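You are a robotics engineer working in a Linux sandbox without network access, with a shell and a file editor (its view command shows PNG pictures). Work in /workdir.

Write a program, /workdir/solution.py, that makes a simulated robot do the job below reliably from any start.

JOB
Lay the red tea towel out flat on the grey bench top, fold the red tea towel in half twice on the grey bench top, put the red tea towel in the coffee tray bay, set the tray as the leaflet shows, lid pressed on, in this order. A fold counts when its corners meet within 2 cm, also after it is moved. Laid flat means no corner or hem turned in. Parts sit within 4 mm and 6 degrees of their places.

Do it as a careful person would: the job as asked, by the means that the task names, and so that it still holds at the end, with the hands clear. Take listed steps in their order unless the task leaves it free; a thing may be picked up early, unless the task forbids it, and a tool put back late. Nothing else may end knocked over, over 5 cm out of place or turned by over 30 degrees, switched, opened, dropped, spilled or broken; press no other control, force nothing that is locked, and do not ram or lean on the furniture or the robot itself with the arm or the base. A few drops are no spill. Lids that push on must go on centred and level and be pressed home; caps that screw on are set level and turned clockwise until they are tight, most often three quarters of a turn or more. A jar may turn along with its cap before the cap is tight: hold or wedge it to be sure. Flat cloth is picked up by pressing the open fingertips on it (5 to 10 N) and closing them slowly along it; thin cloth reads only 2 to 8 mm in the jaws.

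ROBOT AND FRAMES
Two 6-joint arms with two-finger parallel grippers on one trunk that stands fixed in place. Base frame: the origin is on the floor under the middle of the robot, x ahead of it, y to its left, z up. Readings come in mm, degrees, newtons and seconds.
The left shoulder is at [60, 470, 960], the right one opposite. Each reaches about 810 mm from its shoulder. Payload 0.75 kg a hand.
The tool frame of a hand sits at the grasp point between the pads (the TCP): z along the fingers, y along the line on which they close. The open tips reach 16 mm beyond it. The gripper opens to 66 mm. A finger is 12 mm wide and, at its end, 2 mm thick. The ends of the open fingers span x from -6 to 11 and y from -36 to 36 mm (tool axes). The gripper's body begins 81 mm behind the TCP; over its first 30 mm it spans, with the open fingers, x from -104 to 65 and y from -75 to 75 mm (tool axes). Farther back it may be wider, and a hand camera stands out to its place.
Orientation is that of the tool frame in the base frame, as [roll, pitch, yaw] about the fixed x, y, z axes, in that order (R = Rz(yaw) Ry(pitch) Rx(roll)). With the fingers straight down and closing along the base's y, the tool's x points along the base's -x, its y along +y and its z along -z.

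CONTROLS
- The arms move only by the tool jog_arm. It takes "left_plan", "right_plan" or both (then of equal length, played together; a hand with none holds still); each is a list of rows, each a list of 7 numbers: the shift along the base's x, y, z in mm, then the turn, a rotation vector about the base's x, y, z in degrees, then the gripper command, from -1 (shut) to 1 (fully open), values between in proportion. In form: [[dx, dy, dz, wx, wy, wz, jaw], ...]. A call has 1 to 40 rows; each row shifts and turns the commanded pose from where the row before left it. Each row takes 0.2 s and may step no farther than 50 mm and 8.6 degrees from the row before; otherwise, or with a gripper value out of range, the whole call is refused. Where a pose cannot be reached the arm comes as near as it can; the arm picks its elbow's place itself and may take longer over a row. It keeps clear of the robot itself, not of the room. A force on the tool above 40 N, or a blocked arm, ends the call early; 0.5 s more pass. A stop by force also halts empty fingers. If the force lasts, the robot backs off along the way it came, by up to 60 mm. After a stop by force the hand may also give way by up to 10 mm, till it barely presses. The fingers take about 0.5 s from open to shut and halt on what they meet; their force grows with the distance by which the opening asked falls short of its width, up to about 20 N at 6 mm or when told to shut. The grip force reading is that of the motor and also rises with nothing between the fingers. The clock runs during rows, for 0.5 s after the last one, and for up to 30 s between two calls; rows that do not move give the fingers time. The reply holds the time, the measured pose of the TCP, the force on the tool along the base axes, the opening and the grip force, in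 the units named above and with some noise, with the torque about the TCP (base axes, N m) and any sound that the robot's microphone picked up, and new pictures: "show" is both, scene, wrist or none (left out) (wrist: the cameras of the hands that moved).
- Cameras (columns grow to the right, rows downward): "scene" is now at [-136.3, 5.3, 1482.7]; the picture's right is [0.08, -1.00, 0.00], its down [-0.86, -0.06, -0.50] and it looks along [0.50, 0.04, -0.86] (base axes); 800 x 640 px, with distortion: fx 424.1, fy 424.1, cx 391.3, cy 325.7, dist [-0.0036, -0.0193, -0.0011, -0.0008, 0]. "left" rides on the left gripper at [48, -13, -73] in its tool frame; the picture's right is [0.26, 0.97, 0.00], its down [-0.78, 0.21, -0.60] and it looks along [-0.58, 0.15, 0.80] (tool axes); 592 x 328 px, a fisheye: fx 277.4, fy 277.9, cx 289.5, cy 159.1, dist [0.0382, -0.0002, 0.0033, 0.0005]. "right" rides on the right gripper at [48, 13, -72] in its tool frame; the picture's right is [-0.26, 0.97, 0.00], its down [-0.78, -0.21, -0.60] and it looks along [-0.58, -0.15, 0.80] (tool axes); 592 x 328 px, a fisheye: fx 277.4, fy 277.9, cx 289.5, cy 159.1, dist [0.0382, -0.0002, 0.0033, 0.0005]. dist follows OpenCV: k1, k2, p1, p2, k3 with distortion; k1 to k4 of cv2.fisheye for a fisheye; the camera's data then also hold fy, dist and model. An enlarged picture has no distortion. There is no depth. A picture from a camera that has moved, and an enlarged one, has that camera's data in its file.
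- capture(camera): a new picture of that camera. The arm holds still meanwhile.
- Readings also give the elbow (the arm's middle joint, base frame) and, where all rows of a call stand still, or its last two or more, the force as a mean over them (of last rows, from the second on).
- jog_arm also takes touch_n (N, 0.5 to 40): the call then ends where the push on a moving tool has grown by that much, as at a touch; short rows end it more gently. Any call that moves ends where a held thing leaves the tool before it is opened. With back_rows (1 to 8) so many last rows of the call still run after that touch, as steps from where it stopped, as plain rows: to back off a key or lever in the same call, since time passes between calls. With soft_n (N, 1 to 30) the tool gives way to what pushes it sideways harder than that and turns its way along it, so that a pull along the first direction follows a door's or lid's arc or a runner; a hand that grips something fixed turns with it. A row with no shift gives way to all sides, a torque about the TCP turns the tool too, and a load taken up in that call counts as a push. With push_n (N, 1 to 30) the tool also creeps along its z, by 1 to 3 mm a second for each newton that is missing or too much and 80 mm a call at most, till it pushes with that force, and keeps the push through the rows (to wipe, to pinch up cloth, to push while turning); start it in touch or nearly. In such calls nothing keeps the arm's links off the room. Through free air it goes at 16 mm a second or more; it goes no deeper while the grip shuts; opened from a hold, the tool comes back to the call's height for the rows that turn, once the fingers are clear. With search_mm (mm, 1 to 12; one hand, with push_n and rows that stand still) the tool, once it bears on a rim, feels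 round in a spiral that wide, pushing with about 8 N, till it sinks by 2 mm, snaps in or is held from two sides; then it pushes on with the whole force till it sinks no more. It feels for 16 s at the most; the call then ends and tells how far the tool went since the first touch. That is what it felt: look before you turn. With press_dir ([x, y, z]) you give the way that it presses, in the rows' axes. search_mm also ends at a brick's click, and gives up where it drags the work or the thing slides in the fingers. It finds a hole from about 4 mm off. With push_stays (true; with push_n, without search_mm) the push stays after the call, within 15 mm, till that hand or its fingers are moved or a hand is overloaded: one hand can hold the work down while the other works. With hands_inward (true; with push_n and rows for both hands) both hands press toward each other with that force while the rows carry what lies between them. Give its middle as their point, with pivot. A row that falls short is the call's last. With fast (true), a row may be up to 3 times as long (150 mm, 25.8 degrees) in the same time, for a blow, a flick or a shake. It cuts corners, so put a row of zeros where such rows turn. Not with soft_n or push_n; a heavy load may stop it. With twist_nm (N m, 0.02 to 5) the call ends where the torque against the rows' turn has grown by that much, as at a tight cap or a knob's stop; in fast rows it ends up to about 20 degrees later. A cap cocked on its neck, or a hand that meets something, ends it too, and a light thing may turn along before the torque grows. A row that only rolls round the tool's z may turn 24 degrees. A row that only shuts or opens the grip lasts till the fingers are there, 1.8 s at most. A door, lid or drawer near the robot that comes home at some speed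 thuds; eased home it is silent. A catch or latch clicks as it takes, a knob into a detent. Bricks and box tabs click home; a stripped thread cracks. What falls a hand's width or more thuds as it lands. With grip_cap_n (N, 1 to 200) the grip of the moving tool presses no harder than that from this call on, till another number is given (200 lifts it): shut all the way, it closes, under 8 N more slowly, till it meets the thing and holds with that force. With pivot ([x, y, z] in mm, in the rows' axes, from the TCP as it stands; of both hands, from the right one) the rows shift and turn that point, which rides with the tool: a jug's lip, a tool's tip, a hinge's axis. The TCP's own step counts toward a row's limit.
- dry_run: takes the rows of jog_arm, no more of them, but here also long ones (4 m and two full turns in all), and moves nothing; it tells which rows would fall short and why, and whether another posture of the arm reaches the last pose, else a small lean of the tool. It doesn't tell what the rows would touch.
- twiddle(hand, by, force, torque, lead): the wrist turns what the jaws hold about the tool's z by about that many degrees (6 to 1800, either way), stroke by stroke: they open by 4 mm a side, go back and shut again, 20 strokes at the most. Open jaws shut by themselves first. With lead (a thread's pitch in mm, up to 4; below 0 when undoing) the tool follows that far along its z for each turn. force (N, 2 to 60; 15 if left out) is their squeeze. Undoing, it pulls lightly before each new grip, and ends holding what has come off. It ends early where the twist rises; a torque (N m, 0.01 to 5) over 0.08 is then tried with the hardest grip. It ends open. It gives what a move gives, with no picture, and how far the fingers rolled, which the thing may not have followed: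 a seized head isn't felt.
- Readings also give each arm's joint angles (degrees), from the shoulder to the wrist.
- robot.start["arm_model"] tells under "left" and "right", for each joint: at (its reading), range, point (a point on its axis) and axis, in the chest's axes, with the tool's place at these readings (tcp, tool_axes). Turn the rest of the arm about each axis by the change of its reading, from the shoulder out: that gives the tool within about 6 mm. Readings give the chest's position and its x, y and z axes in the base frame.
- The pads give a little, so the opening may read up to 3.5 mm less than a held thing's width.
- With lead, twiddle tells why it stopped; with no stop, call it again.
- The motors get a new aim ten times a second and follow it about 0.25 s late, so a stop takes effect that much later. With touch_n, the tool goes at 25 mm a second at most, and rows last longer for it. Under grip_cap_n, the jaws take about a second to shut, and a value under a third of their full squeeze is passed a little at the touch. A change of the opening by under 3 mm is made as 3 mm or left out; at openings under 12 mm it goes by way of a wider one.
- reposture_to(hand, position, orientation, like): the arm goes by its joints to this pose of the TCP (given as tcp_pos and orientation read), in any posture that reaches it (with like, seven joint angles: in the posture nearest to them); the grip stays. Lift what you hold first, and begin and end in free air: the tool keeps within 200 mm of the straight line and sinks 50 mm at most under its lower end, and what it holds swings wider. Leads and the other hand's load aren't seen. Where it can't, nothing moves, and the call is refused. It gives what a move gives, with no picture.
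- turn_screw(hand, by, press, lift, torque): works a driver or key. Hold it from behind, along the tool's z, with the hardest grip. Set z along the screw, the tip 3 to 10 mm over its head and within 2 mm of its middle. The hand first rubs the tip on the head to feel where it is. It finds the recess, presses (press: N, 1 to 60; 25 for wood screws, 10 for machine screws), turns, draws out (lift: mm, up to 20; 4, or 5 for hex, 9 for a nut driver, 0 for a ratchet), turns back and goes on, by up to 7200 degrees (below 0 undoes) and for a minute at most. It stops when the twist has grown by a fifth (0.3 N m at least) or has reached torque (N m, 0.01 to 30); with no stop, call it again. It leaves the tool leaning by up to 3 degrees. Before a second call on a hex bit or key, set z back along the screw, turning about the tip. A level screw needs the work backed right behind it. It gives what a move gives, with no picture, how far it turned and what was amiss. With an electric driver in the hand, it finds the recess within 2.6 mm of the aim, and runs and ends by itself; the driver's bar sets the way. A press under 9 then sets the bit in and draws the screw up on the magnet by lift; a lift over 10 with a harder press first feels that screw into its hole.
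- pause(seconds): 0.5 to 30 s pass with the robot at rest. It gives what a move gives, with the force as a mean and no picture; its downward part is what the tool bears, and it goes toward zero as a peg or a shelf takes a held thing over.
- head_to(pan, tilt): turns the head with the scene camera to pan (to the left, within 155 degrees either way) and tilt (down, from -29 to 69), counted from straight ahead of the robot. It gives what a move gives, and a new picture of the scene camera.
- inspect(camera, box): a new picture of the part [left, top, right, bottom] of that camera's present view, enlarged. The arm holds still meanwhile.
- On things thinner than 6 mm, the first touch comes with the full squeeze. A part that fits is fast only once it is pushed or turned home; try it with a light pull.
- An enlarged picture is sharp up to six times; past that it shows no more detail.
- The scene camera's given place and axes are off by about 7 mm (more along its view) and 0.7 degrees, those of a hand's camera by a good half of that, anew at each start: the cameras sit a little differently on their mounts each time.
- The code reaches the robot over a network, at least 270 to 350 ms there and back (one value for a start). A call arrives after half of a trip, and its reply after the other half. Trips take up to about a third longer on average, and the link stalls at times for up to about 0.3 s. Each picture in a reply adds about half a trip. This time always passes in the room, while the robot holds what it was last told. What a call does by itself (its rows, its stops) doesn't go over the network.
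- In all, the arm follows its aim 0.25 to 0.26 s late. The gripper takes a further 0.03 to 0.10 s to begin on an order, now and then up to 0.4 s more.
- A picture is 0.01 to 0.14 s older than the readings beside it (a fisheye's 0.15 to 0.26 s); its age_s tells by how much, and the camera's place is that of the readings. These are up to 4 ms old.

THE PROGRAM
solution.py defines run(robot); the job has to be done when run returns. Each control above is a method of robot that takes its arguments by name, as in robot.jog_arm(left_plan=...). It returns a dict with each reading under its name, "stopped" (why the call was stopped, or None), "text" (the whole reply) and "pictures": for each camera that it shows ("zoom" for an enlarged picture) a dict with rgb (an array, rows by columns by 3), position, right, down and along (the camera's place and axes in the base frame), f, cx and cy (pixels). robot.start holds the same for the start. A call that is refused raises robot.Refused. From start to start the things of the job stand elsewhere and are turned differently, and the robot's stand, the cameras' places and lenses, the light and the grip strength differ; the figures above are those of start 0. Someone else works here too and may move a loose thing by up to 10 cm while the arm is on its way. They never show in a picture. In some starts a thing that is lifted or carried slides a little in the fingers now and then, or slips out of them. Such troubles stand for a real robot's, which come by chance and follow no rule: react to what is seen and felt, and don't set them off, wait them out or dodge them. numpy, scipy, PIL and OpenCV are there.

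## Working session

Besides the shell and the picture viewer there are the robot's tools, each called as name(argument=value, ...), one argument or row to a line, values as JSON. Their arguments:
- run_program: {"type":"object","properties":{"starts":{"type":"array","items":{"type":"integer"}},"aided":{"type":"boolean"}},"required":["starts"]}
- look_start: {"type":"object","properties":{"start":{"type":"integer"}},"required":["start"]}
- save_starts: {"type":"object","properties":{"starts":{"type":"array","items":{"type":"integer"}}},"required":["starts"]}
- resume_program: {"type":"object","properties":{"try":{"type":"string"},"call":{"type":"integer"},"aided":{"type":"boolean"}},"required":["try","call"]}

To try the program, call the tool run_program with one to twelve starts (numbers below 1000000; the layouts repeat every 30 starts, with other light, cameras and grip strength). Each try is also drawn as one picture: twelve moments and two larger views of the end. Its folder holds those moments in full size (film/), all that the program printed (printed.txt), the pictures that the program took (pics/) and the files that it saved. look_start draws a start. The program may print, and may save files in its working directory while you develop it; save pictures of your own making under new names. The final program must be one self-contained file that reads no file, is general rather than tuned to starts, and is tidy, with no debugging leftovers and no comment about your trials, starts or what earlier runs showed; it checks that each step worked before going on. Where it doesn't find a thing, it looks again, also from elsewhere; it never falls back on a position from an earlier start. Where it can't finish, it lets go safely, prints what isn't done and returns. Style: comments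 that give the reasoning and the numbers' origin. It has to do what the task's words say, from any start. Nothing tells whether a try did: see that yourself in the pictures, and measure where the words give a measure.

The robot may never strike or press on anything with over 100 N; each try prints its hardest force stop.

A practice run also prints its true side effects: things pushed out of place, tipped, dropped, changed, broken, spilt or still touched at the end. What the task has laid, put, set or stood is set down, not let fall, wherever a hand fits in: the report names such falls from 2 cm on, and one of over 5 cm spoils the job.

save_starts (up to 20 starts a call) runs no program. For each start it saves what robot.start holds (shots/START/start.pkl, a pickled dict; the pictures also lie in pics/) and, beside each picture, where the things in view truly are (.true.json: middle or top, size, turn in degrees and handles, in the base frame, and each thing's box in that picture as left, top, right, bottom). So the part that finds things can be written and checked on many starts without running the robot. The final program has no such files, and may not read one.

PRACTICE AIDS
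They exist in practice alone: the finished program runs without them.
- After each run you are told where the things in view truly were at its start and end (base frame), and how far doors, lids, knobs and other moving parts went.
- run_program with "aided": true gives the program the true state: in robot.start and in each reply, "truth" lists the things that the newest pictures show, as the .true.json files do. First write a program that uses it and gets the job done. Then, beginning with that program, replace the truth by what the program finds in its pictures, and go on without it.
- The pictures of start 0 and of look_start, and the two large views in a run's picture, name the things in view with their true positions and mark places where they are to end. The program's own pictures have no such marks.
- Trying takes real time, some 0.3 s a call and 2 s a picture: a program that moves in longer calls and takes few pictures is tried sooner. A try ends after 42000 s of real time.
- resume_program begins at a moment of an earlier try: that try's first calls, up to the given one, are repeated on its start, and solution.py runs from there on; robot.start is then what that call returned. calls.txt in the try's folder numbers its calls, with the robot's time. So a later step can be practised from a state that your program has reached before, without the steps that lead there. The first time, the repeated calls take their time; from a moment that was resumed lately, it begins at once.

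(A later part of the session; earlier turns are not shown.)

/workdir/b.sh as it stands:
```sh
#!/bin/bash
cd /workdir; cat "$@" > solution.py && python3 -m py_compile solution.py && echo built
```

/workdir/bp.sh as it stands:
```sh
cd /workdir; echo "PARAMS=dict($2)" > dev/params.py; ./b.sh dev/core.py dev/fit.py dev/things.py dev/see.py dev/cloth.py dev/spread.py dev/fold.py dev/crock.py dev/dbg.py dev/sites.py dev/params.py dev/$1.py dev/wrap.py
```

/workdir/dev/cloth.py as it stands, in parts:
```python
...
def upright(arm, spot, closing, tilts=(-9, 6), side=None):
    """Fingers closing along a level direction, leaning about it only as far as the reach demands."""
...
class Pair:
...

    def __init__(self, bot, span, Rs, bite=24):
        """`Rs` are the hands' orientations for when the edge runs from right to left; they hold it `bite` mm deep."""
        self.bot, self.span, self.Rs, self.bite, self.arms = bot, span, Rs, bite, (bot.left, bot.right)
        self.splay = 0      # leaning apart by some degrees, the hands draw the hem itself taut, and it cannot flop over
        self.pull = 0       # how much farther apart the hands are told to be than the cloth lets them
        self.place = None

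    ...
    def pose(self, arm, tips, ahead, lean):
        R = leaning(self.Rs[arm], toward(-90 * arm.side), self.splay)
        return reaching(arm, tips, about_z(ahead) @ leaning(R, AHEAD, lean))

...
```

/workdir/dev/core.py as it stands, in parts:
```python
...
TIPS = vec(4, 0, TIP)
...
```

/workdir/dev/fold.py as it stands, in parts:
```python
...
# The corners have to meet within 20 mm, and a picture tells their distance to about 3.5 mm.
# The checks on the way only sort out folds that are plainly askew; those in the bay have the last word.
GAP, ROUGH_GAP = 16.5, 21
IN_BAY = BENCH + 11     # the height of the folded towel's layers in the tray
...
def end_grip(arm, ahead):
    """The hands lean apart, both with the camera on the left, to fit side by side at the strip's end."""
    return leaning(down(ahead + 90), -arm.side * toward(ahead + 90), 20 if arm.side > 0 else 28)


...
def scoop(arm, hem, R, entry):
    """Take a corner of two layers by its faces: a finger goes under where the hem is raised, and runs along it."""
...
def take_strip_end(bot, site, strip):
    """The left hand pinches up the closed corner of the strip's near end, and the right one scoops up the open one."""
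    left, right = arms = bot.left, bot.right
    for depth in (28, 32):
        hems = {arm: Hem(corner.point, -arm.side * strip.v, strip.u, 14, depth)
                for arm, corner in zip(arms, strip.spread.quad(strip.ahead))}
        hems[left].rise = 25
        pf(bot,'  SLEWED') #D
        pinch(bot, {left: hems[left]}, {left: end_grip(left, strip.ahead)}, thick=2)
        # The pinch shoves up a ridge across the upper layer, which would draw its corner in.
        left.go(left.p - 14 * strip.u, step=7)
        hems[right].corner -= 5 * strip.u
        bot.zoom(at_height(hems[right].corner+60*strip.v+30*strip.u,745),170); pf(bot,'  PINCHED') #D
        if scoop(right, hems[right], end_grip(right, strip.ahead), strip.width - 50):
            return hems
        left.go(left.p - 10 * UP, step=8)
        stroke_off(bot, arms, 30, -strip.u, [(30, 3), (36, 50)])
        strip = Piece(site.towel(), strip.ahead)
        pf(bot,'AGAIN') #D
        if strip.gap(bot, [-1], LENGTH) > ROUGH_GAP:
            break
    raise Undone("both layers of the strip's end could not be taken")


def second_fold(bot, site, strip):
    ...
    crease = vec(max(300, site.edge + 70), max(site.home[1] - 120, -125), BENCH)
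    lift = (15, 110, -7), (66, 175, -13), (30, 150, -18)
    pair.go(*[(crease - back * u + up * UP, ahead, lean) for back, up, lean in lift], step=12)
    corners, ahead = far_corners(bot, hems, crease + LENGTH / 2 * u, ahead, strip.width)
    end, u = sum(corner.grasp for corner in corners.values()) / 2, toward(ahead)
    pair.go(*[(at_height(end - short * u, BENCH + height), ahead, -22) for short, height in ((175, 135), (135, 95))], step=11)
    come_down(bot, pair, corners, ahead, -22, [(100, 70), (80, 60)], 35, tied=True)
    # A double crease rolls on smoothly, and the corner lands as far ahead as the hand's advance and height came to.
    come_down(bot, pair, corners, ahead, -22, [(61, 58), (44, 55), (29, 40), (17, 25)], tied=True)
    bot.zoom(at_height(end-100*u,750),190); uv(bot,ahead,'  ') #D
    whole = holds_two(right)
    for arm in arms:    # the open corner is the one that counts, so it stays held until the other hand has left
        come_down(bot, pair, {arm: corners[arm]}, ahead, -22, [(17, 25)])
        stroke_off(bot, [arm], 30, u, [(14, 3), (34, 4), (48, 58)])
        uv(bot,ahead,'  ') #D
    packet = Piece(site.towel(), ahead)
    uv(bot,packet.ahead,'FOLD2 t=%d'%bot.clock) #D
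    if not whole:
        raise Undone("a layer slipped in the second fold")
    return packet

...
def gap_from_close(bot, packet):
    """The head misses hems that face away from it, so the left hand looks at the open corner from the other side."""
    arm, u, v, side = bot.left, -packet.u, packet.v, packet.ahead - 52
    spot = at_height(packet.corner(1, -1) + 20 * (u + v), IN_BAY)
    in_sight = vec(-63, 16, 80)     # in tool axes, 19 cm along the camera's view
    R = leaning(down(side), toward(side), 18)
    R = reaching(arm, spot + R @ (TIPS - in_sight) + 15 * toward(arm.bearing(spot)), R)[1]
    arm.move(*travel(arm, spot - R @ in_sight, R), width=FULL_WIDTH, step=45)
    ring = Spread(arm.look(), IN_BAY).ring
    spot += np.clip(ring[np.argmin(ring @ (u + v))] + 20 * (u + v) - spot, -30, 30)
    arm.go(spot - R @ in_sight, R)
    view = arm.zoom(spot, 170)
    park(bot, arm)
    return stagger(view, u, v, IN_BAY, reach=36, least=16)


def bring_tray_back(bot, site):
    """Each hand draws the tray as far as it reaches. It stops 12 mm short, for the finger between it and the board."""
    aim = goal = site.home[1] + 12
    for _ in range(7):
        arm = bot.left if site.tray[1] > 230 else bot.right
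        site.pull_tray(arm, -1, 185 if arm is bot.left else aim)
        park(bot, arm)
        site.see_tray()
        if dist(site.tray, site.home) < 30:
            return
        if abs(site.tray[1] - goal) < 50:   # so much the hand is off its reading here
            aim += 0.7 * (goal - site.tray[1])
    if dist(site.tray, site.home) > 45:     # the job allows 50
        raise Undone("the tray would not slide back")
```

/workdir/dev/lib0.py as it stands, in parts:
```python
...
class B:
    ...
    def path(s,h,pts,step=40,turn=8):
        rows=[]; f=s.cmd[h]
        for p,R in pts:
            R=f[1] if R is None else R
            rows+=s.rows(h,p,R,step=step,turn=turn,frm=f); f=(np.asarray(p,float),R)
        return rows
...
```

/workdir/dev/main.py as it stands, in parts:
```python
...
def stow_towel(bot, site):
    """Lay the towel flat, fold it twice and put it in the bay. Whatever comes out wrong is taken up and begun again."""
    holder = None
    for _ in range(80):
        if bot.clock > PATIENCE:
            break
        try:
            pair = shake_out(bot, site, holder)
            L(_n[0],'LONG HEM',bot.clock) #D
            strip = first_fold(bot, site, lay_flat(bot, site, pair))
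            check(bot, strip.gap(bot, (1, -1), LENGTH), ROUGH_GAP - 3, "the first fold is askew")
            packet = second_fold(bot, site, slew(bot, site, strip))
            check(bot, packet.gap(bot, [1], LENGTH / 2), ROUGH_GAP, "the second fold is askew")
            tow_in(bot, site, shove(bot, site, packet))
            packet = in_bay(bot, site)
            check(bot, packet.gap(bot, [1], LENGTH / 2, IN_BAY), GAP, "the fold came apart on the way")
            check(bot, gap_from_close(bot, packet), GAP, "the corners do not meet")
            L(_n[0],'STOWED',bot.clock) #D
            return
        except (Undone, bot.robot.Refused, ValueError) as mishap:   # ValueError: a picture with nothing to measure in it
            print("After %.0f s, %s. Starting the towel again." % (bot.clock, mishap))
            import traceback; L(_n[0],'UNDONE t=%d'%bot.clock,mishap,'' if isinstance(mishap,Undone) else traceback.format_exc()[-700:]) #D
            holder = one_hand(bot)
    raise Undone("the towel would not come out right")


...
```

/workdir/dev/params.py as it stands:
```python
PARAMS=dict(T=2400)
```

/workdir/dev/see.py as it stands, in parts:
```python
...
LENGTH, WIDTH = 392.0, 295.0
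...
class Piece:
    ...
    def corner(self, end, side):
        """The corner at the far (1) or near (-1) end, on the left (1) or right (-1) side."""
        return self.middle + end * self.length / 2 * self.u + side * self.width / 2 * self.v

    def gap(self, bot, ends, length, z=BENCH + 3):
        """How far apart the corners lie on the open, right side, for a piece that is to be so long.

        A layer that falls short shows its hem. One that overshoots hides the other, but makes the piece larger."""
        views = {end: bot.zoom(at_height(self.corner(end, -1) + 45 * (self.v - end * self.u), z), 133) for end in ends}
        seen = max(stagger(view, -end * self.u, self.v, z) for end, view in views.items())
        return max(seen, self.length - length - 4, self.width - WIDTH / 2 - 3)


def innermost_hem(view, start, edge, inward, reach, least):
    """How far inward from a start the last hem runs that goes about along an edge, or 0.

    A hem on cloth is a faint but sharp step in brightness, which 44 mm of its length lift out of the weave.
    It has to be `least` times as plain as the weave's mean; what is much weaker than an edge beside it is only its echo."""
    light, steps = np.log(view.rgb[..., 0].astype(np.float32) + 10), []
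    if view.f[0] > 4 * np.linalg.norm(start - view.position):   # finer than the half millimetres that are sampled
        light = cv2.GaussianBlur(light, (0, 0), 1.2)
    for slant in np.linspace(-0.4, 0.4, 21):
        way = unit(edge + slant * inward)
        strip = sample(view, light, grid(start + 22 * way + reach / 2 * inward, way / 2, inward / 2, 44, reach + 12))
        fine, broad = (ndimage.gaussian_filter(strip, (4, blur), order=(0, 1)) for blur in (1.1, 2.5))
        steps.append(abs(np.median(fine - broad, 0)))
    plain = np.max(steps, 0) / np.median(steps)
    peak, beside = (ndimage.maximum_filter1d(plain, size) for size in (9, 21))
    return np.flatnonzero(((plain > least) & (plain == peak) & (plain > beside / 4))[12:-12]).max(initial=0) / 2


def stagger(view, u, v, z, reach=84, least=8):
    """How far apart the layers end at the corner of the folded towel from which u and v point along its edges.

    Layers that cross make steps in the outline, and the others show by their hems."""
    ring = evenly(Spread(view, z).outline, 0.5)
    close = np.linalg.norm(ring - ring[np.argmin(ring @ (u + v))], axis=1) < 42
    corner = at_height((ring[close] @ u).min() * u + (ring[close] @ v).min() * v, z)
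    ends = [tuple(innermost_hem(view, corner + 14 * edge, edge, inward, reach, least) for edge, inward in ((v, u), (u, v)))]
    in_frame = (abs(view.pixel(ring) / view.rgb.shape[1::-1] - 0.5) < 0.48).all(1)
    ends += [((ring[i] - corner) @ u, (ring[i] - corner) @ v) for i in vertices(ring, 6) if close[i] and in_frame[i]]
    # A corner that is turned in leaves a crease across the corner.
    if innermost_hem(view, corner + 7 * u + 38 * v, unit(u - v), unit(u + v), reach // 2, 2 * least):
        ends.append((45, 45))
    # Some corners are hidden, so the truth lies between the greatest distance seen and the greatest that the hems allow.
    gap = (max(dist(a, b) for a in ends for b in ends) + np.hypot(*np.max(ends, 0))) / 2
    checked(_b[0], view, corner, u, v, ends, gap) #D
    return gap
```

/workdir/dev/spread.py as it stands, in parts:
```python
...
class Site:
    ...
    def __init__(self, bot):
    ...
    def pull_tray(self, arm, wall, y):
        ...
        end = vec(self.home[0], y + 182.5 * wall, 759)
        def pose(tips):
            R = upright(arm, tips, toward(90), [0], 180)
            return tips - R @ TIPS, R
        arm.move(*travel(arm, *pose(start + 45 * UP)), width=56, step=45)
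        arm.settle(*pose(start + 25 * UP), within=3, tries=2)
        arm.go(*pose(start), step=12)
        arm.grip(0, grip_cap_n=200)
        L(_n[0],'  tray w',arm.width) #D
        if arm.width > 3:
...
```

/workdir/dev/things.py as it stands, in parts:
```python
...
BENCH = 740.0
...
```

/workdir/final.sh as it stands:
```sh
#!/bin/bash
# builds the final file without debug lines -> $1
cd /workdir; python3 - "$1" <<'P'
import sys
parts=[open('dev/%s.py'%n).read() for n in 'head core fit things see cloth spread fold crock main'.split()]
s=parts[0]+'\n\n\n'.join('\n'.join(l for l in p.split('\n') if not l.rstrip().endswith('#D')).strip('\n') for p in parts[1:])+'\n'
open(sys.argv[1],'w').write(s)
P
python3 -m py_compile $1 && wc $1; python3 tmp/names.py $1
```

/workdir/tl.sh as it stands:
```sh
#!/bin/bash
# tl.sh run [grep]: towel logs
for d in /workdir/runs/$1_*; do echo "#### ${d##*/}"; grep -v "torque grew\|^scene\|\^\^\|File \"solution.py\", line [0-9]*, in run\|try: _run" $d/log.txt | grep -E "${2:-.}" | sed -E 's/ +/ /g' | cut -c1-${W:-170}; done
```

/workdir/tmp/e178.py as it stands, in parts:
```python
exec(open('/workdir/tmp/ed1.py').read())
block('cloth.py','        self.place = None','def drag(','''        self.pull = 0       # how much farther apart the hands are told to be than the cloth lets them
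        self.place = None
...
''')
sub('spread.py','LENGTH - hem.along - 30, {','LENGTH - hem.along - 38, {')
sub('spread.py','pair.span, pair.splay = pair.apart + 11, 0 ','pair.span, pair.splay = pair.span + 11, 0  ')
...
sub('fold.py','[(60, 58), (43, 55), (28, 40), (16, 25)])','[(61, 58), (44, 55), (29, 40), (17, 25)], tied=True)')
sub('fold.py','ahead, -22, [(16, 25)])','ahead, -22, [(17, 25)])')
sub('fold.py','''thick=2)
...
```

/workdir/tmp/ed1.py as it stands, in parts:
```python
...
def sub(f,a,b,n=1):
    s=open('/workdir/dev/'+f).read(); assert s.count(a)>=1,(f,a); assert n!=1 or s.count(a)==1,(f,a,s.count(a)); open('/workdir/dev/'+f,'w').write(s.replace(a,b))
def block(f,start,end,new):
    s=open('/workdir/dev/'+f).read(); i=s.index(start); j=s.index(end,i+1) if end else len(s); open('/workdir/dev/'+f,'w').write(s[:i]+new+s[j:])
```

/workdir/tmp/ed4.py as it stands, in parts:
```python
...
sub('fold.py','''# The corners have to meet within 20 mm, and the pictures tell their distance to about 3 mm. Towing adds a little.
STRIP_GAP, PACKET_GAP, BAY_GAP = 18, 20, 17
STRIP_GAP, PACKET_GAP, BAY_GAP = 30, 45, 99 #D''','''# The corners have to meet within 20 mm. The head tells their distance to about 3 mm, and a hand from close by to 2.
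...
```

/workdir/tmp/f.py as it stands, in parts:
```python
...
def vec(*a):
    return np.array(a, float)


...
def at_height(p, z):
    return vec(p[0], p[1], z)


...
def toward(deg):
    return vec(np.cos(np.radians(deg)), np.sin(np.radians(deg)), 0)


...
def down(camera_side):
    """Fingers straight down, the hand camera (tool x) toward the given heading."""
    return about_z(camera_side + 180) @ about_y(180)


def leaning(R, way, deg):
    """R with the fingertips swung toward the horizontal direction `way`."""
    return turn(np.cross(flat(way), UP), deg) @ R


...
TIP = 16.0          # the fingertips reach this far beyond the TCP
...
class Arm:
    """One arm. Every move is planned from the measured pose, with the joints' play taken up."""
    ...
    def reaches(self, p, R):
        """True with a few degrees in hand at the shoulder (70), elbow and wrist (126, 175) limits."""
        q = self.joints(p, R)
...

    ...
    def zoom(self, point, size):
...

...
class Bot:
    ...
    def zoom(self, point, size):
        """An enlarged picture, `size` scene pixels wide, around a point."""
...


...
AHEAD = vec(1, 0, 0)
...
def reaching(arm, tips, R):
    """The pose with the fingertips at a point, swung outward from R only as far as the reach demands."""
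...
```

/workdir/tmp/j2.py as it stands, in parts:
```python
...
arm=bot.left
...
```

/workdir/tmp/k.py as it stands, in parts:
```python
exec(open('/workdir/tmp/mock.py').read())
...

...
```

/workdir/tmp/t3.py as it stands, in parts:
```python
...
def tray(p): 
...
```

View /workdir/tmp/m.png

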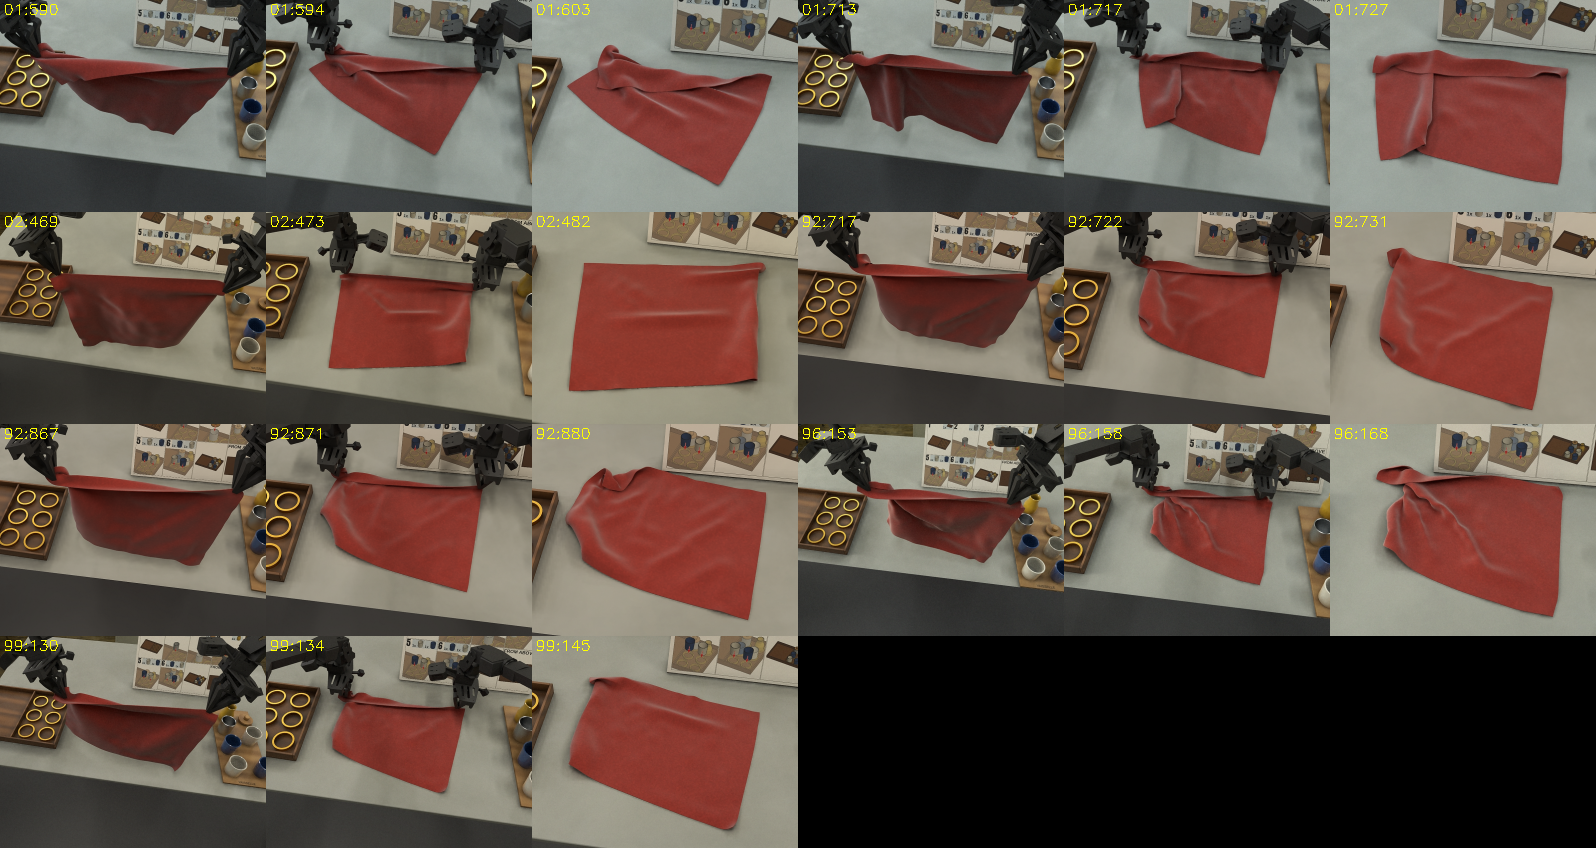

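```bash
cd /workdir && W=110 ./tl.sh 177 "LONG HEM|NEAR HEM|HELD 1|left the f|span|widths|sides short" | cut -c1-60 | paste -sd'|' | sed 's/####/\n/g' | sed 's/blunt[^|]*|/|/g; s/  */ /g' | cut -c1-700; diff dev/spread_177.py dev/spread_178.py; diff dev/cloth_177.py dev/cloth_178.py
```

```text
 177_start79|116 LONG HEM 241.1| widths [0.8, 2.0]|121 UNDONE t=253 the towel left the fingers |174 LONG HEM 360.9| span 353 of 368| sides short [-4.9 10.8 -1.7 49.2] |275 NEAR HEM 553.3| span 355 of 366| sides short [-1.3 -4.8 -6.5 -2.7] |374 HELD 1|587 LONG HEM 1135.8|
 177_start80|202 LONG HEM 354.0| span 341 of 361| sides short [ 43.4 22.7 62.2 -13.6] |299 NEAR HEM 528.0| span 333 of 356| sides short [ -2.9 -0.4 -14.4 37.9] |558 LONG HEM 994.7| span 379 of 394| sides short [-3.2 3. -2. -4.6] |
 177_start81|102 LONG HEM 210.7| widths [0.0, 1.8]|109 UNDONE t=224 the towel left the fingers |162 LONG HEM 334.4| span 356 of 363| sides short [ 3.1 -3.9 -1.6 -2.5] |260 HELD 1| widths [0.0, 1.8]|532 UNDONE t=978 the towel left the fingers |583 LONG HEM 1081.1| span 358 of 368| sides short [ 0.3 0.5 36.2 -2.8] |
 177_start82|109 LONG HEM 203.5| span 375 of 388| sides short [ 9.6 2.6 131.4 33. ] |207 NEAR HEM 387.5| span 350 of 359| sides short [-3.6 18.2 67.3 -3.7] |304 NEAR HEM 564.9| span 376 of 383| sides short [ 0.6 3.2 5.9 -3.6] |400 HELD 1|
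 177_start83|102 LONG HEM 212.7| span 360 of 375| sides short [ -4.7 -14.4 64.6 25.9] |202 NEAR HEM 399.8| span 387 of 403| sides short [-4.8 3.5 -6.1 -0.3] |299 HELD 1|495 LONG HEM 959.3| span 346 of 360| sides short [-2.3 7.5 5.6 -1.4] |
 177_start84|106 LONG HEM 215.8| span 342 of 358| sides short [-2.4 0.4 0.5 -0.9] |197 HELD 1|
 177_start85|98 LONG HEM 200.2| span 379 of 389| sides short [1.1 7.3 5.7 0.6] |223 HELD 1| widths [1.7, 0.0]|297 UNDONE t=576 the towel left the fingers |371 LONG HEM 730.4| span 370 of 388| sides short [-8.2 4.8 36.6 56.6] |468 NEAR HEM 912.9| span 331 of 351| sides short [-3.4 8.9 7.7 -6. ] |569 HELD 1|
 177_start86|102 LONG HEM 207.4| span 341 of 363|232 LONG HEM 464.6| span 343 of 361| sides short [-1. 24.6 29.2 81. ] |383 NEAR HEM 717.5| span 324 of 346| sides short [15.7 40.9 14.7 2. ] |559 LONG HEM 1045.8| span 355 of 371| sides short [-2.6 1.3 2.6 -0.4] |
 177_start87|160 LONG HEM 306.9| span 375 of 392| sides short [-3.5 -0.6 -4.5 60.3] |261 NEAR HEM 485.4| span 368 of 381| sides short [-1.9 2.5 -3.1 -0.3] |359 HELD 1|
 177_start88|106 LONG HEM 208.0| span 341 of 357| sides short [-6.2 14.1 45.6 -7.6] |198 NEAR HEM 385.8| span 369 of 384| sides short [-6.4 -0.8 33.7 31.4] |293 NEAR HEM 564.0| span 358 of 370| sides short [ -1.2 -1.2 -1.9 -11.1] |381 HELD 1|578 LONG HEM 1113.2| span 345 of 359| sides short [-1.9 -0.8 12.7 -5.6] |
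 177_start89|218 LONG HEM 410.4| widths [0.0, 1.7]|219 UNDONE t=413 the towel left the fingers |269 LONG HEM 518.9| span 360 of 374| sides short [-6.2 13.9 -0.9 -8.2] |370 HELD 1|589 LONG HEM 1130.4|
 177_start90|108 LONG HEM 216.9| span 385 of 389| sides short [-5. 11.1 -4.1 2.2] |204 HELD 1|421 LONG HEM 811.3| span 384 of 389| sides short [-2.8 6.2 -3.4 0.4] |515 HELD 1
175c175
<     return Pair(bot, LENGTH - hem.along - 30, {either: down(90 * arm.side) for either in (arm, keeper)})
---
>     return Pair(bot, LENGTH - hem.along - 38, {either: down(90 * arm.side) for either in (arm, keeper)})
194c194
<     pair.span, pair.splay = pair.apart + 11, 0      # upright, for room beside the crockery
---
>     pair.span, pair.splay = pair.span + 11, 0       # upright, for room beside the crockery
197c197
<     pair.span = pair.apart - 14     # let go under tension, the hem would spring back in waves
---
>     pair.span -= max(14, pair.pull - 6)     # let go under tension, the hem would spring back in waves
251,252c251
<     pair.span = LENGTH - hems[left].along - hems[right].along
<     pair.go(pair.place, step=8)
---
>     pair.span = LENGTH - hems[left].along - hems[right].along - 8
206a207
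>         self.pull = 0       # how much farther apart the hands are told to be than the cloth lets them
216,217c217,221
<         """Waypoints are (the middle between the fingertips, the heading square to the edge, the lean along it)."""
<         self.bot.move({arm: [self.pose(arm, middle + arm.side * self.span / 2 * toward(ahead + 90), ahead, lean)
---
>         """Waypoints are (the middle between the fingertips, the heading square to the edge, the lean along it).
> 
>         The pull lasts from move to move, so it is allowed for. Otherwise it would add up and tear the cloth from the jaws."""
>         half = (self.span - self.pull) / 2
>         self.bot.move({arm: [self.pose(arm, middle + arm.side * half * toward(ahead + 90), ahead, lean)
219c223
<         self.place = way[-1]
---
>         self.place, self.pull = way[-1], np.clip(self.span - self.apart, 0, 45)
225,226c229,230
<         for _ in range(3):
<             self.span = self.apart + 16
---
>         for _ in range(4):
>             self.span += 15
228,230c232,233
<             held_back, self.span = self.span - self.apart, self.apart
<             o+=' +%.1f(%.1f)'%(16-held_back,(self.bot.right.force-self.bot.left.force)[1]) #D
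<             if held_back > 6.5:
---
>             o+=' %.1f(%.1f)'%(self.pull,(self.bot.right.force-self.bot.left.force)[1]) #D
>             if self.pull > 8:
```

```bash
cd /workdir && W=110 ./tl.sh 178 "LONG HEM|NEAR HEM|HELD 1|left the f|span|widths|sides short" | cut -c1-60 | paste -sd'|' | sed 's/####/\n/g' | sed 's/blunt[^|]*|/|/g; s/  */ /g; s/sides short//g; s/|[0-9]* \(LONG\|NEAR\|HELD\)/ \1/g; s/ HEM//g' | cut -c1-800
```

```text
 178_start100 LONG 205.6| span 368 of 388|  [-7.8 9.8 55.3 -2.7]  NEAR 383.6| span 362 of 384|  [-5. -2. 1.4 1.2]  HELD 1|
 178_start101 LONG 242.4| span 348 of 373|  [-5.1 64.7 -1.8 -4.8]  NEAR 423.6| span 359 of 380|  [-1.3 1. -5.4 -2.4]  HELD 1 LONG 994.3| span 377 of 403|  [ -6.6 2.1 126.6 -20.7]  LONG 1229.7| span 323 of 358|  [99.6 13.9 48.3 32.8]  LONG 1505.5| span 355 of 388|  [ -6. -6.5 -13.6 -2.9]  NEAR 1684.1| span 355 of 379|  [-4.3 0.6 -7.2 -4.7]  NEAR 1870.6| span 371 of 396|  [-3.7 1.3 -0.6 -5.5]  HELD 1|
 178_start102 LONG 206.8| span 351 of 373|  [ 2.3 -0.8 1.6 4.4]  HELD 1 LONG 790.6| span 346 of 373|  [72.8 14.9 -2.1 11.7]  LONG 1079.3| span 326 of 358|  [-4.6 9.4 -7.6 33.1]  NEAR 1256.5| span 360 of 388|  [-0.5 3. 4.1 -3.6]  HELD 1 LONG 1828.1| span 347 of 373|  [-1.5 2.9 0.5 -3.3]  HELD 1|
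 178_start91 LONG 206.5| span 363 of 388|  [-4.7 4.5 64. -4.4]  NEAR 386.8| span 357 of 381|  [ 1. -0.3 0.4 -2.2]  HELD 1|
 178_start92 LONG 202.1| span 318 of 358|  [-6.1 4.6 2.2 44.3]  LONG 566.3| span 365 of 388|  [-5.2 8.7 -1.7 17.2]  NEAR 743.4| span 364 of 382|  [-2.1 -0.1 -2.3 1.3]  HELD 1 LONG 1192.5| span 337 of 358|  [ 392. 11.1 -190.3 -1.3]  LONG 1481.7| span 353 of 373|  [87.8 38.1 62. -7.3]  LONG 1793.6| span 345 of 373|  [-0.6 11.6 1.6 31.6]  NEAR 1972.6| span 379 of 402|  [-2.2 2.2 -4.6 2.6]  HELD 1|
 178_start93 LONG 250.6| span 337 of 358|  [23.6 73.1 -5.5 1.6]  NEAR 425.5| span 364 of 389|  [-0.3 2.4 -2.2 1.2]  HELD 1|
 178_start94 LONG 209.3| span 332 of 358|  [-4.1 4.7 -1. 45.2]  NEAR 422.0| span 337 of 369|  [-3.3 3.4 -4.7 -4.3]  HELD 1 LONG 1260.5| span 390 of 403|  [ 10.8 -18. -7.9 79.1]  NEAR 1446.2| span 351 of 375|  [ 1.3 1.1 -1. 2.3]  HELD 1 LONG 1916.8| span 361 of 373|  [-0.1 2.9 -1.7 5.7]  HELD 1|
 178_start95 LONG 289.1| span 358 of 388|  [-7.2 17. 14.7 2. ]  NEAR 474.0| span 364 of 392|  [-3. 1.6 -1.5 -0.9]  HELD 1|
 178_start96 LONG 243.0| span 325 of 358|  [ 71. -13.2 122.5 -2.5]  LONG 500.2| span 309 of 358|  [-4.2 3.5 28.2 68.4]  NEAR 751.6| span 377 of 403|  [-6.9 0.6 52.4 29.5]  NEAR 934.0| span 353 of 383|  [-1.1 17.7 2.9 -5.4]  NEAR 1124.3| span 381 of 406|  [-4.9 -0.1 -2.6 -0.3]  LONG 1892.5| span 340 of 373|  [ -6.5 21.6 10.8 -12.1]  NEAR 2077.5| span 367 of 392|  [-6.2 -1.3 4.2 7.1] |
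 178_start97 LONG 352.9| span 353 of 388|  [-1.7 -4.2 -5.9 27.5]  NEAR 545.4| span 396 of 422|  [-4.7 2.2 -0.3 -0.5]  HELD 1 LONG 1226.2| span 345 of 373|  [-5. 36.6 -3.6 82. ]  NEAR 1419.5| span 386 of 417|  [ 0.5 0.6 -7.3 -0.5]  HELD 1|
 178_start98 LONG 211.2| span 348 of 373|  [-4.2 8.3 10.5 -1.2]  NEAR 387.4| span 381 of 405|  [ 9.6 2.5 -0.1 -3.1]  NEAR 575.1| span 350 of 384|  [-1.2 2.5 -8.2 -0.5]  HELD 1 LONG 1684.4| span 318 of 358|  [-3.4 34. 19.5 -1.1]  NEAR 1904.1| span 337 of 363|  [-2.3 1.8 -2. 11.5]  NEAR 2074.3| span 316 of 348|  [-2.5 -0.8 14.4 -1.8]  NEAR 2256.3| span 345 of 375|  [-4.1 12.5 -9.5 -4.6] |
 178_start99 LONG 206.7| span 346 of 373|  [62.3 8.7 50. -2.1]  LONG 494.5| span 347 of 373|  [ -6.1 30.3 -13.5 -3.3]  NEAR 671.5| span 376 of 409|  [-3.8 -0.9 -0.4 -1.7]  HELD 1 LONG 1340.7| span 372 of 403|  [-5.5 12.1 52.6 1.3]  NEAR 1528.9| span 382 of 403|  [ 1. 0.8 -5. 0.4]  HELD 1 LONG 2148.4| span 333 of 358|  [-4.6 9.5 -2.1 -5.3]  NEAR 2329.3| span 378 of 402|  [-4.9 0.4 -6.4 11.5] blunt [2.5 8.9 2.4 3.3] an
```

```bash
cd /workdir && ./final.sh tmp/f.py >/dev/null; cat > tmp/reach.py <<'E'
import sys; sys.path.insert(0,'/workdir/tmp')
from f import *
class B: now={'right_gripper_width':60,'left_gripper_width':60}
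a=Arm(B(),'right')
for x in (485,495,505,515,525):
  for y in (170,185,200,215,230):
    tips=vec(x,y-182.5,757); o=[]
    for z in (736,757):
        ok=[l for l in range(0,61,3) if a.reaches(at_height(tips,z)-TIP*leaning(down(180),AHEAD,l)[:,2],leaning(down(180),AHEAD,l))]
        o.append((ok[0],ok[-1]) if ok else None)
    s=[]
    for l in (24,30,36,42):
        p,R=reaching(a,tips,leaning(down(180),AHEAD,l)); s.append('%d%s'%(np.degrees(np.arccos(abs(R[1,1]))),'' if a.reaches(p,R) else '!'))
    print(x,y,o,s)
E
python3 tmp/reach.py; grep -h "^site\|tray seen" runs/178_start91/log.txt; grep -h "^site" runs/17[78]_*/log.txt | cut -c1-30 | sort | tail -8
```

```text
485 170 [(18, 60), (15, 60)] ['0', '0', '0', '0']
485 185 [(24, 60), (21, 60)] ['0', '0', '0', '0']
485 200 [(33, 54), (27, 60)] ['2', '0', '0', '0']
485 215 [None, (39, 54)] ['4', '4', '2', '0']
485 230 [None, None] ['9', '6', '6', '4']
495 170 [(21, 60), (18, 60)] ['0', '0', '0', '0']
495 185 [(27, 60), (24, 60)] ['0', '0', '0', '0']
495 200 [(42, 48), (33, 60)] ['4', '2', '0', '0']
495 215 [None, None] ['6', '4', '2', '2']
495 230 [None, None] ['9', '9', '6', '6']
505 170 [(24, 60), (21, 60)] ['0', '0', '0', '0']
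505 185 [(33, 57), (27, 60)] ['2', '0', '0', '0']
505 200 [None, (36, 57)] ['4', '2', '2', '0']
505 215 [None, None] ['8', '6', '4', '4']
505 230 [None, None] ['11', '11', '9', '9']
515 170 [(27, 60), (24, 60)] ['0', '0', '0', '0']
515 185 [(39, 54), (30, 60)] ['4', '2', '0', '0']
515 200 [None, (45, 51)] ['6', '4', '2', '2']
515 215 [None, None] ['8', '8', '6', '6']
515 230 [None, None] ['13', '11', '11', '13']
525 170 [(33, 60), (27, 60)] ['2', '0', '0', '0']
525 185 [None, (36, 60)] ['4', '2', '0', '0']
525 200 [None, None] ['8', '6', '4', '4']
525 215 [None, None] ['10', '8', '8', '8']
525 230 [None, None] ['15', '13', '13', '51!']
site [504.3 -96.4   0.3] [ 727.8 -175.1   -0.8] 0.5 edge 282 aside 545 near 307 middle 0
   tray seen [501.5 455.6  -1.2]
   tray seen [501.5 455.7  -1.2]
   tray seen [501.6 455.6  -1.3]
   tray seen [505.2 199.9  -1.1]
site [448.8   9.8  -0.4] [673.
site [452.  -42.5  -0.2] [ 676
site [452.6   0.9   0.6] [679.
site [456.7 -96.8  -0.4] [ 685
site [460.8  56.9  -0.2] [681.
site [483.3 -53.4   0.5] [ 716
site [493.3 -48.9   0.7] [ 720
site [504.3 -96.4   0.3] [ 727
```

```bash
cd /workdir && cat tmp/lw2.py; python3 tmp/lw2.py 2>&1 | tail -70
```

```text
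import sys,pickle; sys.path.insert(0,'/workdir/tmp')
from f import *
for B in (0,1):
  print('bay' if B else 'bench')
  for n,bay,C,ring,ahead,ln,wd,ch,f in pickle.load(open('/workdir/tmp/lw.pkl','rb')):
    g=np.linalg.norm(C[:,None]-C,axis=2).max()
    if bay!=B or g>41: continue
    P=(ring@about_z(ahead))[:,:2]; hi=np.percentile(P[:,0],97); lo=np.percentile(P[:,1],3)
    w=[np.ptp(P[abs(P[:,0]-hi+d)<4,1])-147.5 for d in (25,40,60,150)]
    l=[np.ptp(P[abs(P[:,1]-lo-d)<4,0])-196 for d in (25,40)]
    print(n,'true %2.0f (%2.0f %2.0f)'%(g,*np.ptp(C[:,:2],axis=0)),'w %2.0f |'%(wd-147.5),*['%2.0f'%x for x in w],' l %2.0f |'%(ln-196),*['%2.0f'%x for x in l],' seen',*['%s:%d,%d'%(c[0],*np.array([e.split(',') for e in c[1].split()],float).max(0)) for c in ch])
bench
169:29 true 22 (18 13) w 12 |  4  4  6 11  l  3 |  7  2  seen 22:14,15
169:31 true 14 (11 12) w 11 |  8  8  7  9  l 11 | 10 10  seen 16:7,14
169:34 true 27 (24 12) w 13 | 11 12 11 10  l 13 | 13 12  seen
169:37 true 23 (21 17) w 10 |  2  1  1  7  l  5 |  6  5  seen 26:21,14
169:38 true 17 (12 11) w 16 | 10 12 14 14  l  7 |  7  6  seen 17:2,16
169:39 true 23 (19 12) w  7 |  2  2  2  2  l  3 |  4  3  seen 24:18,15
170:41 true 14 (13  6) w  8 |  4  4  5  6  l  1 | -1 -0  seen 12:11,6
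170:42 true 18 (14 14) w 13 | -1 -0  2  9  l  4 |  5  4  seen 19:12,14
170:44 true 13 ( 9 11) w 13 |  4  5  5 11  l  4 |  2  2  seen 11:8,10
170:45 true  9 ( 8  4) w  9 |  2  2  2  7  l  1 |  1 -0  seen 7:7,5
170:49 true 14 (12  9) w  8 | -2 -0  1  7  l  3 |  5  3  seen 12:7,10
170:50 true 26 (22 16) w 14 | 14 12 13  9  l  2 |  1  1  seen 25:20,15
170:50 true 14 (13  3) w 11 |  6  7  8  8  l  0 | -2 -1  seen 12:11,5
170:51 true 14 (13  9) w 20 | 14 17 19 16  l -1 |  2 -3  seen 16:12,11
170:52 true 11 (10  5) w 12 |  4  5  6 10  l  5 |  4  5  seen 11:10,8
175:65 true 22 (21  6) w 12 |  5  6  7 10  l  7 |  8  5  seen 15:12,9
175:67 true 21 (16 17) w  9 | -2 -2  0  6  l  5 |  6  5  seen 22:14,16
175:74 true 38 (18 36) w 13 | 13 10  5  7  l  1 |  1  1  seen 40:17,35
175:74 true 21 (10 20) w 10 |  3  3  3  8  l  4 |  4  5  seen 18:10,17
175:77 true 15 ( 9 15) w 11 | 10  7  6  4  l  2 |  2  2  seen 15:2,15
177:82 true 25 (22 10) w 14 | 11 11 11  8  l  5 |  7  4  seen 21:11,17
177:84 true 16 (10 13) w 19 | 16 16 18 12  l  3 |  1  1  seen 18:11,15
177:87 true 15 (11 15) w 14 | 13 13 13  9  l  4 |  3  2  seen 13:4,12
177:88 true 34 (27 14) w 14 |  3  4  7  9  l  5 |  4  4  seen 58:45,45
177:89 true 38 ( 6 38) w 29 | 31 30 28 16  l  7 |  2  3  seen 4:6,0
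178:00 true 24 (19 17) w 17 | 15 15 17 15  l  6 |  7  6  seen 4:1,4
178:01 true 21 (13 16) w 18 | 18 17 17 13  l  4 |  2  2  seen 22:15,17
178:02 true 40 (25 35) w 27 | 29 28 25 12  l  2 |  2  2  seen 41:26,31
178:02 true 40 (28 28) w 24 | 22 25 23 11  l  6 |  6  5  seen 40:29,27
178:91 true 16 ( 7 15) w 17 | 17 16 16 12  l  4 |  4  4  seen 14:11,11
178:93 true 31 (16 26) w 22 | 25 22 21 13  l  7 |  8  8  seen 18:19,6
178:94 true 19 ( 6 18) w 16 | 16 16 17 12  l  6 |  5  3  seen 5:3,4
178:94 true 25 (17 24) w 21 | 25 20 18 12  l  8 |  8  8  seen 19:16,11
178:95 true 14 ( 8 14) w 15 | 16 15 14  8  l  4 |  0  0  seen 12:7,12
178:97 true 35 (29 20) w 17 | 18 18 16  9  l  7 |  6  6  seen 34:28,19
178:97 true 11 ( 4 11) w 13 | 12 11 11 11  l  3 | -0  0  seen 9:5,7
178:98 true 24 (21 18) w 19 | 20 20 19 12  l  7 |  8  7  seen 18:15,8
178:99 true 12 ( 8  8) w  9 |  6  7  7  7  l  4 |  5  3  seen 11:8,9
178:99 true 23 (14 19) w 13 | 11 12 12  9  l  5 |  4  5  seen 23:16,19
bay
169:31 true 18 (18  8) w 14 | 13 10  7  2  l  4 |  1  1  seen 23:18,13 35:-35,0 59:-59,0 49:-45,20 47:-45,15
169:37 true 27 (17 26) w 20 | 23 19 17 -19  l -9 | -65 -33  seen 35:19,29 35:-35,0 59:-59,0 49:-45,20 47:-45,15
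169:38 true 17 (15  8) w 13 | 12 11  8 -0  l 14 |  8  8  seen 32:19,25
169:38 true 35 (27 23) w 17 | 16 17 16  6  l 12 |  8  8  seen 32:19,25 35:-35,0 59:-59,0 49:-45,20 47:-45,15
169:39 true 16 (15 13) w 13 | 14  9  5  1  l  6 |  7  6  seen
169:39 true 22 (18 13) w 14 | 12 12 11  9  l  7 |  7  6  seen 28:20,18 35:-35,0
169:39 true 23 (17 15) w 10 | 11  9  6  5  l  6 |  4  5  seen 28:20,18 35:-35,0 59:-59,0 49:-45,20 47:-45,15
170:41 true 13 (10  7) w  5 |  1 -0 -1 -3  l -2 | -3 -2  seen 8:6,6 8:7,5
170:42 true 15 (14 12) w 14 | 16 11  5 -2  l  6 |  7  5  seen 18:11,14 18:16,12
170:44 true  7 ( 6  5) w 11 | 10  5  1 -4  l  1 |  1 -0  seen 10:5,9 8:7,6
170:45 true 13 (11  6) w  5 |  5  5  3 -3  l  1 | -0 -2  seen 15:9,14 16:13,11
170:51 true 13 (12  9) w 10 |  9  9  8 -2  l -4 | -4 -4  seen 13:11,8 14:11,9
170:52 true 17 (16  9) w  5 |  3  2  4 -5  l  1 |  2  2  seen 15:12,12 20:19,9
175:65 true 22 (21  7) w 10 | 11  5  3 -1  l  3 |  6  3  seen 18:17,7
175:77 true 16 ( 9 15) w  9 |  6  7  6 -3  l -4 | -11 -5  seen 12:1,14 20:11,18
177:82 true 26 (19 19) w 15 | 16 14  9 -3  l  4 |  8  2  seen 25:13,20
177:84 true 12 ( 9  7) w  8 |  8  5  2 -2  l -1 |  1 -1  seen 12:6,10 13:10,9
177:87 true  8 ( 4  7) w 12 | 10  8  7 -0  l  0 |  0 -2  seen 8:1,7 6:3,4
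178:00 true 18 (14 11) w 10 | 12  9  8 -1  l -1 | -1 -1  seen 4:0,4 12:12,4
178:91 true  7 ( 4  4) w  3 |  2  0  2 -2  l -1 | -0 -1  seen 2:0,3 3:1,3
178:93 true 24 (15 18) w 11 | 13 11  9  3  l  4 |  4  5  seen 15:18,3 15:13,7
178:94 true 17 ( 4 17) w 19 | 16 14 12  7  l  4 |  3  2  seen
178:95 true  6 ( 5  4) w 10 | 10 10  6  1  l  2 |  3  1  seen 10:6,9 8:5,7
178:97 true 13 ( 4 12) w  9 | 10  8  7 -1  l  4 |  4  3  seen 3:3,1 12:8,10
178:98 true 19 (17 15) w 12 | 14 12 11  0  l  3 |  4  2  seen 27:27,8
178:99 true 14 ( 2 14) w 21 | 18 16 12  5  l  2 |  1 -1  seen 4:2,4
```

```bash
cd /workdir && cat > tmp/e179.py <<'E'
exec(open('/workdir/tmp/ed1.py').read())
# second fold bias
sub('fold.py',"""        if scoop(right, hems[right], end_grip(right, strip.ahead), strip.width - 50):
            return hems""","""        if scoop(right, hems[right], end_grip(right, strip.ahead), strip.width - 50):
            hems[right].along = 23      # so far the scooped corner stands out beside the fingers
            return hems""")
sub('fold.py',"(29, 40), (17, 25)]","(29, 40), (16, 25)]")
sub('fold.py',"ahead, -22, [(17, 25)])","ahead, -22, [(16, 25)])")
# limits
sub('fold.py',"""# The checks on the way only sort out folds that are plainly askew; those in the bay have the last word.
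GAP, ROUGH_GAP = 16.5, 21""","""# The checks on the way only sort out folds that are plainly askew, since towing evens the layers out by some 5 mm.
STRIP_GAP, PACKET_GAP, FINAL_GAP = 18, 25, 16.5""")
sub('fold.py',"LENGTH) > ROUGH_GAP:","LENGTH) > STRIP_GAP + 3:")
sub('main.py',"ROUGH_GAP - 3,","STRIP_GAP,")
sub('main.py',"ROUGH_GAP,","PACKET_GAP,")
sub('main.py',"IN_BAY), GAP,","IN_BAY), FINAL_GAP,")
sub('main.py',"packet), GAP,","packet), FINAL_GAP,")
# hidden overshoot
block('see.py',"    def gap(self, bot, ends","def innermost_hem",'''    def jut(self, end):
        """How far a layer stands out at the open side. It hides those beneath it, but makes that end wider."""
        ring = self.spread.ring - self.middle
        return max(np.ptp(ring[abs(end * ring @ self.u - self.length / 2 + 25) < 4] @ self.v) - WIDTH / 2 - 2, 0)

    def gap(self, bot, ends, length, z=BENCH + 3):
        """How far apart the corners lie on the open, right side, for a piece that is to be so long."""
        views = {end: bot.zoom(at_height(self.corner(end, -1) + 45 * (self.v - end * self.u), z), 133) for end in ends}
        seen = max(stagger(view, -end * self.u, self.v, z, self.jut(end)) for end, view in views.items())
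        return max(seen, self.length - length - 4, self.width - WIDTH / 2 - 6)


''')
sub('see.py',"def stagger(view, u, v, z, reach=84","def stagger(view, u, v, z, jut, reach=84")
sub('see.py',"    # A corner that is turned in leaves","    ends.append((0, jut))\n    # A corner that is turned in leaves")
sub('fold.py',"IN_BAY, reach=36","IN_BAY, packet.jut(1), reach=36")
# tray reach
sub('spread.py',"""        def pose(tips):
            R = upright(arm, tips, toward(90), [0], 180)
            return tips - R @ TIPS, R
""","""
        def pose(tips):
            try:
                R = upright(arm, tips, toward(90), [0], 180)
            except Undone:      # at full stretch the jaws have to stand a few degrees askew on the wall
                return reaching(arm, tips, leaning(down(180), AHEAD, 42))
            return tips - R @ TIPS, R
""")
sub('fold.py',"site.tray[1] > 230 else","site.tray[1] > 220 else")
sub('fold.py',"-1, 185 if arm","-1, 178 if arm")
# keeper's lean
sub('cloth.py','''    def __init__(self, bot, span, Rs, bite=24):
        """`Rs` are the hands' orientations for when the edge runs from right to left; they hold it `bite` mm deep."""
        self.bot, self.span, self.Rs, self.bite, self.arms = bot, span, Rs, bite, (bot.left, bot.right)
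''','''    def __init__(self, bot, span, Rs, bite=24, across=None):
        """`Rs` are the hands' orientations for when the edge runs from right to left; they hold it `bite` mm deep."""
        self.bot, self.span, self.Rs, self.bite, self.arms = bot, span, Rs, bite, (bot.left, bot.right)
        self.across = across    # a hand whose fingers lie across its corner leans inward, so that the side hem hangs straight
''')
sub('cloth.py',"toward(-90 * arm.side), self.splay)","toward(-90 * arm.side), -22 if arm is self.across else self.splay)")
sub('spread.py',"for either in (arm, keeper)})","for either in (arm, keeper)}, across=keeper)")
E
cat tmp/ed1.py; python3 tmp/e179.py; grep -n "def jut" -B3 -A16 dev/see.py; grep -h -B1 "  ends" runs/17[78]_*/log.txt | grep -v '^--' | sed 's/.*GAP/GAP/; s/array//g' | paste - -
```

```text
import re
def sub(f,a,b,n=1):
    s=open('/workdir/dev/'+f).read(); assert s.count(a)>=1,(f,a); assert n!=1 or s.count(a)==1,(f,a,s.count(a)); open('/workdir/dev/'+f,'w').write(s.replace(a,b))
def block(f,start,end,new):
    s=open('/workdir/dev/'+f).read(); i=s.index(start); j=s.index(end,i+1) if end else len(s); open('/workdir/dev/'+f,'w').write(s[:i]+new+s[j:])
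260-        """The corner at the far (1) or near (-1) end, on the left (1) or right (-1) side."""
261-        return self.middle + end * self.length / 2 * self.u + side * self.width / 2 * self.v
262-
263:    def jut(self, end):
264-        """How far a layer stands out at the open side. It hides those beneath it, but makes that end wider."""
265-        ring = self.spread.ring - self.middle
266-        return max(np.ptp(ring[abs(end * ring @ self.u - self.length / 2 + 25) < 4] @ self.v) - WIDTH / 2 - 2, 0)
267-
268-    def gap(self, bot, ends, length, z=BENCH + 3):
269-        """How far apart the corners lie on the open, right side, for a piece that is to be so long."""
270-        views = {end: bot.zoom(at_height(self.corner(end, -1) + 45 * (self.v - end * self.u), z), 133) for end in ends}
271-        seen = max(stagger(view, -end * self.u, self.v, z, self.jut(end)) for end, view in views.items())
272-        return max(seen, self.length - length - 4, self.width - WIDTH / 2 - 6)
273-
274-
275-def innermost_hem(view, start, edge, inward, reach, least):
276-    """How far inward from a start the last hem runs that goes about along an edge, or 0.
277-
278-    A hem on cloth is a faint but sharp step in brightness, which 44 mm of its length lift out of the weave.
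279-    It has to be `least` times as plain as the weave's mean; what is much weaker than an edge beside it is only its echo."""
GAP 7.0 9.0 26.0 bay [-112.  -62.] [85. 86.]	   ends [87.7 92.8] [ 90.6 -70.5]
GAP 5.0 6.0 12.0 bay [-112.  -65.] [83. 83.]	   ends [91.5 90.8] [ 94.2 -64.4]
GAP 4.0 5.0 8.0 bay [-113.  -74.] [90. 83.]	   ends [95.2 86.6] [ 93.8 -72.8]
GAP 8.0 8.0 18.0 bay [-103.  -76.] [95. 79.]	   ends [102.2  86.8] [ 92.6 -71. ]
GAP 2.0 4.0 7.0 bay [-102.  -63.] [93. 85.]	   ends [92.6 82.1] [ 96.5 -67.8]
GAP 4.0 13.0 24.0 bay [-93. -74.] [100.  82.]	   ends [94.4 91.8] [109.5 -65.4]
GAP 4.0 6.0 17.0 bay [-97. -67.] [98. 92.]	   ends [ 99.7 111.5] [112.7 -53.5]
GAP 3.0 4.0 6.0 bay [-113.  -79.] [88. 77.]	   ends [98.6 82.1] [ 90.4 -75.3]
GAP 2.0 2.0 12.0 bay [-103.  -71.] [105. 101.]	   ends [105.3  88.7] [103.9 -66.7]
GAP 8.0 13.0 19.0 bay [-114.  -82.] [88. 78.]	   ends [109.4  74. ] [ 91.3 -84.8]
GAP 3.0 7.0 14.0 bay [-107.  -72.] [93. 80.]	   ends [113.2  88.5] [101.4 -79.9]
```

```bash
cd /workdir && ./bp.sh main "T=285" && timeout 250 python3 tmp/k.py 2>&1 | tail -5; timeout 250 python3 tmp/k2.py 2>&1 | tail -8; cat tmp/k2.py | head -50
```

```text
built
   tray seen [495. 390.   0.]
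   piece [487.  467.9] 0  195 x 148 fill 0.997
   ends [89.6 68. ] [ 89.6 -80.2]
498    CHECK 0 true 0 (0 0 z0) 0,0 0,0 0,0
0.269673153277162
   span 388 of 396
right [ 310.4  189.  1262.7] [ 381.1  -65.3 1319.8]
right [ 306.5  179.3 1280.6] [ 381.6  -57.8 1310.9]
right [ 301.2  175.6 1295.5] [ 378.3  -55.9 1319.9]
left [ 309.7 -186.  1262.7] [ 381.    65.5 1327.4]
left [ 306.5 -179.3 1280.6] [ 381.6   57.8 1310.9]
left [ 301.2 -175.6 1295.5] [ 378.3   55.9 1319.9]
(array([370., -30.,   0.]), np.float64(25.0))
exec(open('/workdir/tmp/mock.py').read())
seq=iter([(15,40),(15,40),(15,40),(18,33)]*50); _of=on_finger
def on_finger(a): _of(a); return next(seq)
for x,y in ((445,50),(495,-150)):
    m,b,s=make(x,y); sheet=s.towel(); pair,_=take_near_hem(b,s,sheet); lay_sheet(b,s,pair)
    for h,t in ((b.left,b.right),(b.right,b.left)):
      for ln in (100,220,400):
        p=vec(350,30*h.side,1400); h.swing(p,h.radial(p,0)); t.swing(*wait_pose(t)); q=p-min(ln,250)*UP; t.go(q,catch_pose(t,q)); h.grip(0); t.grip(0); print(hand_over(b,h,t,ln).name,h.p,t.p)
    m.rect=(vec(430,-84,0),25,200,150); shove(b,s,Piece(s.towel(),25)) if 0 else 0
    print(strip_place(b,s))
```

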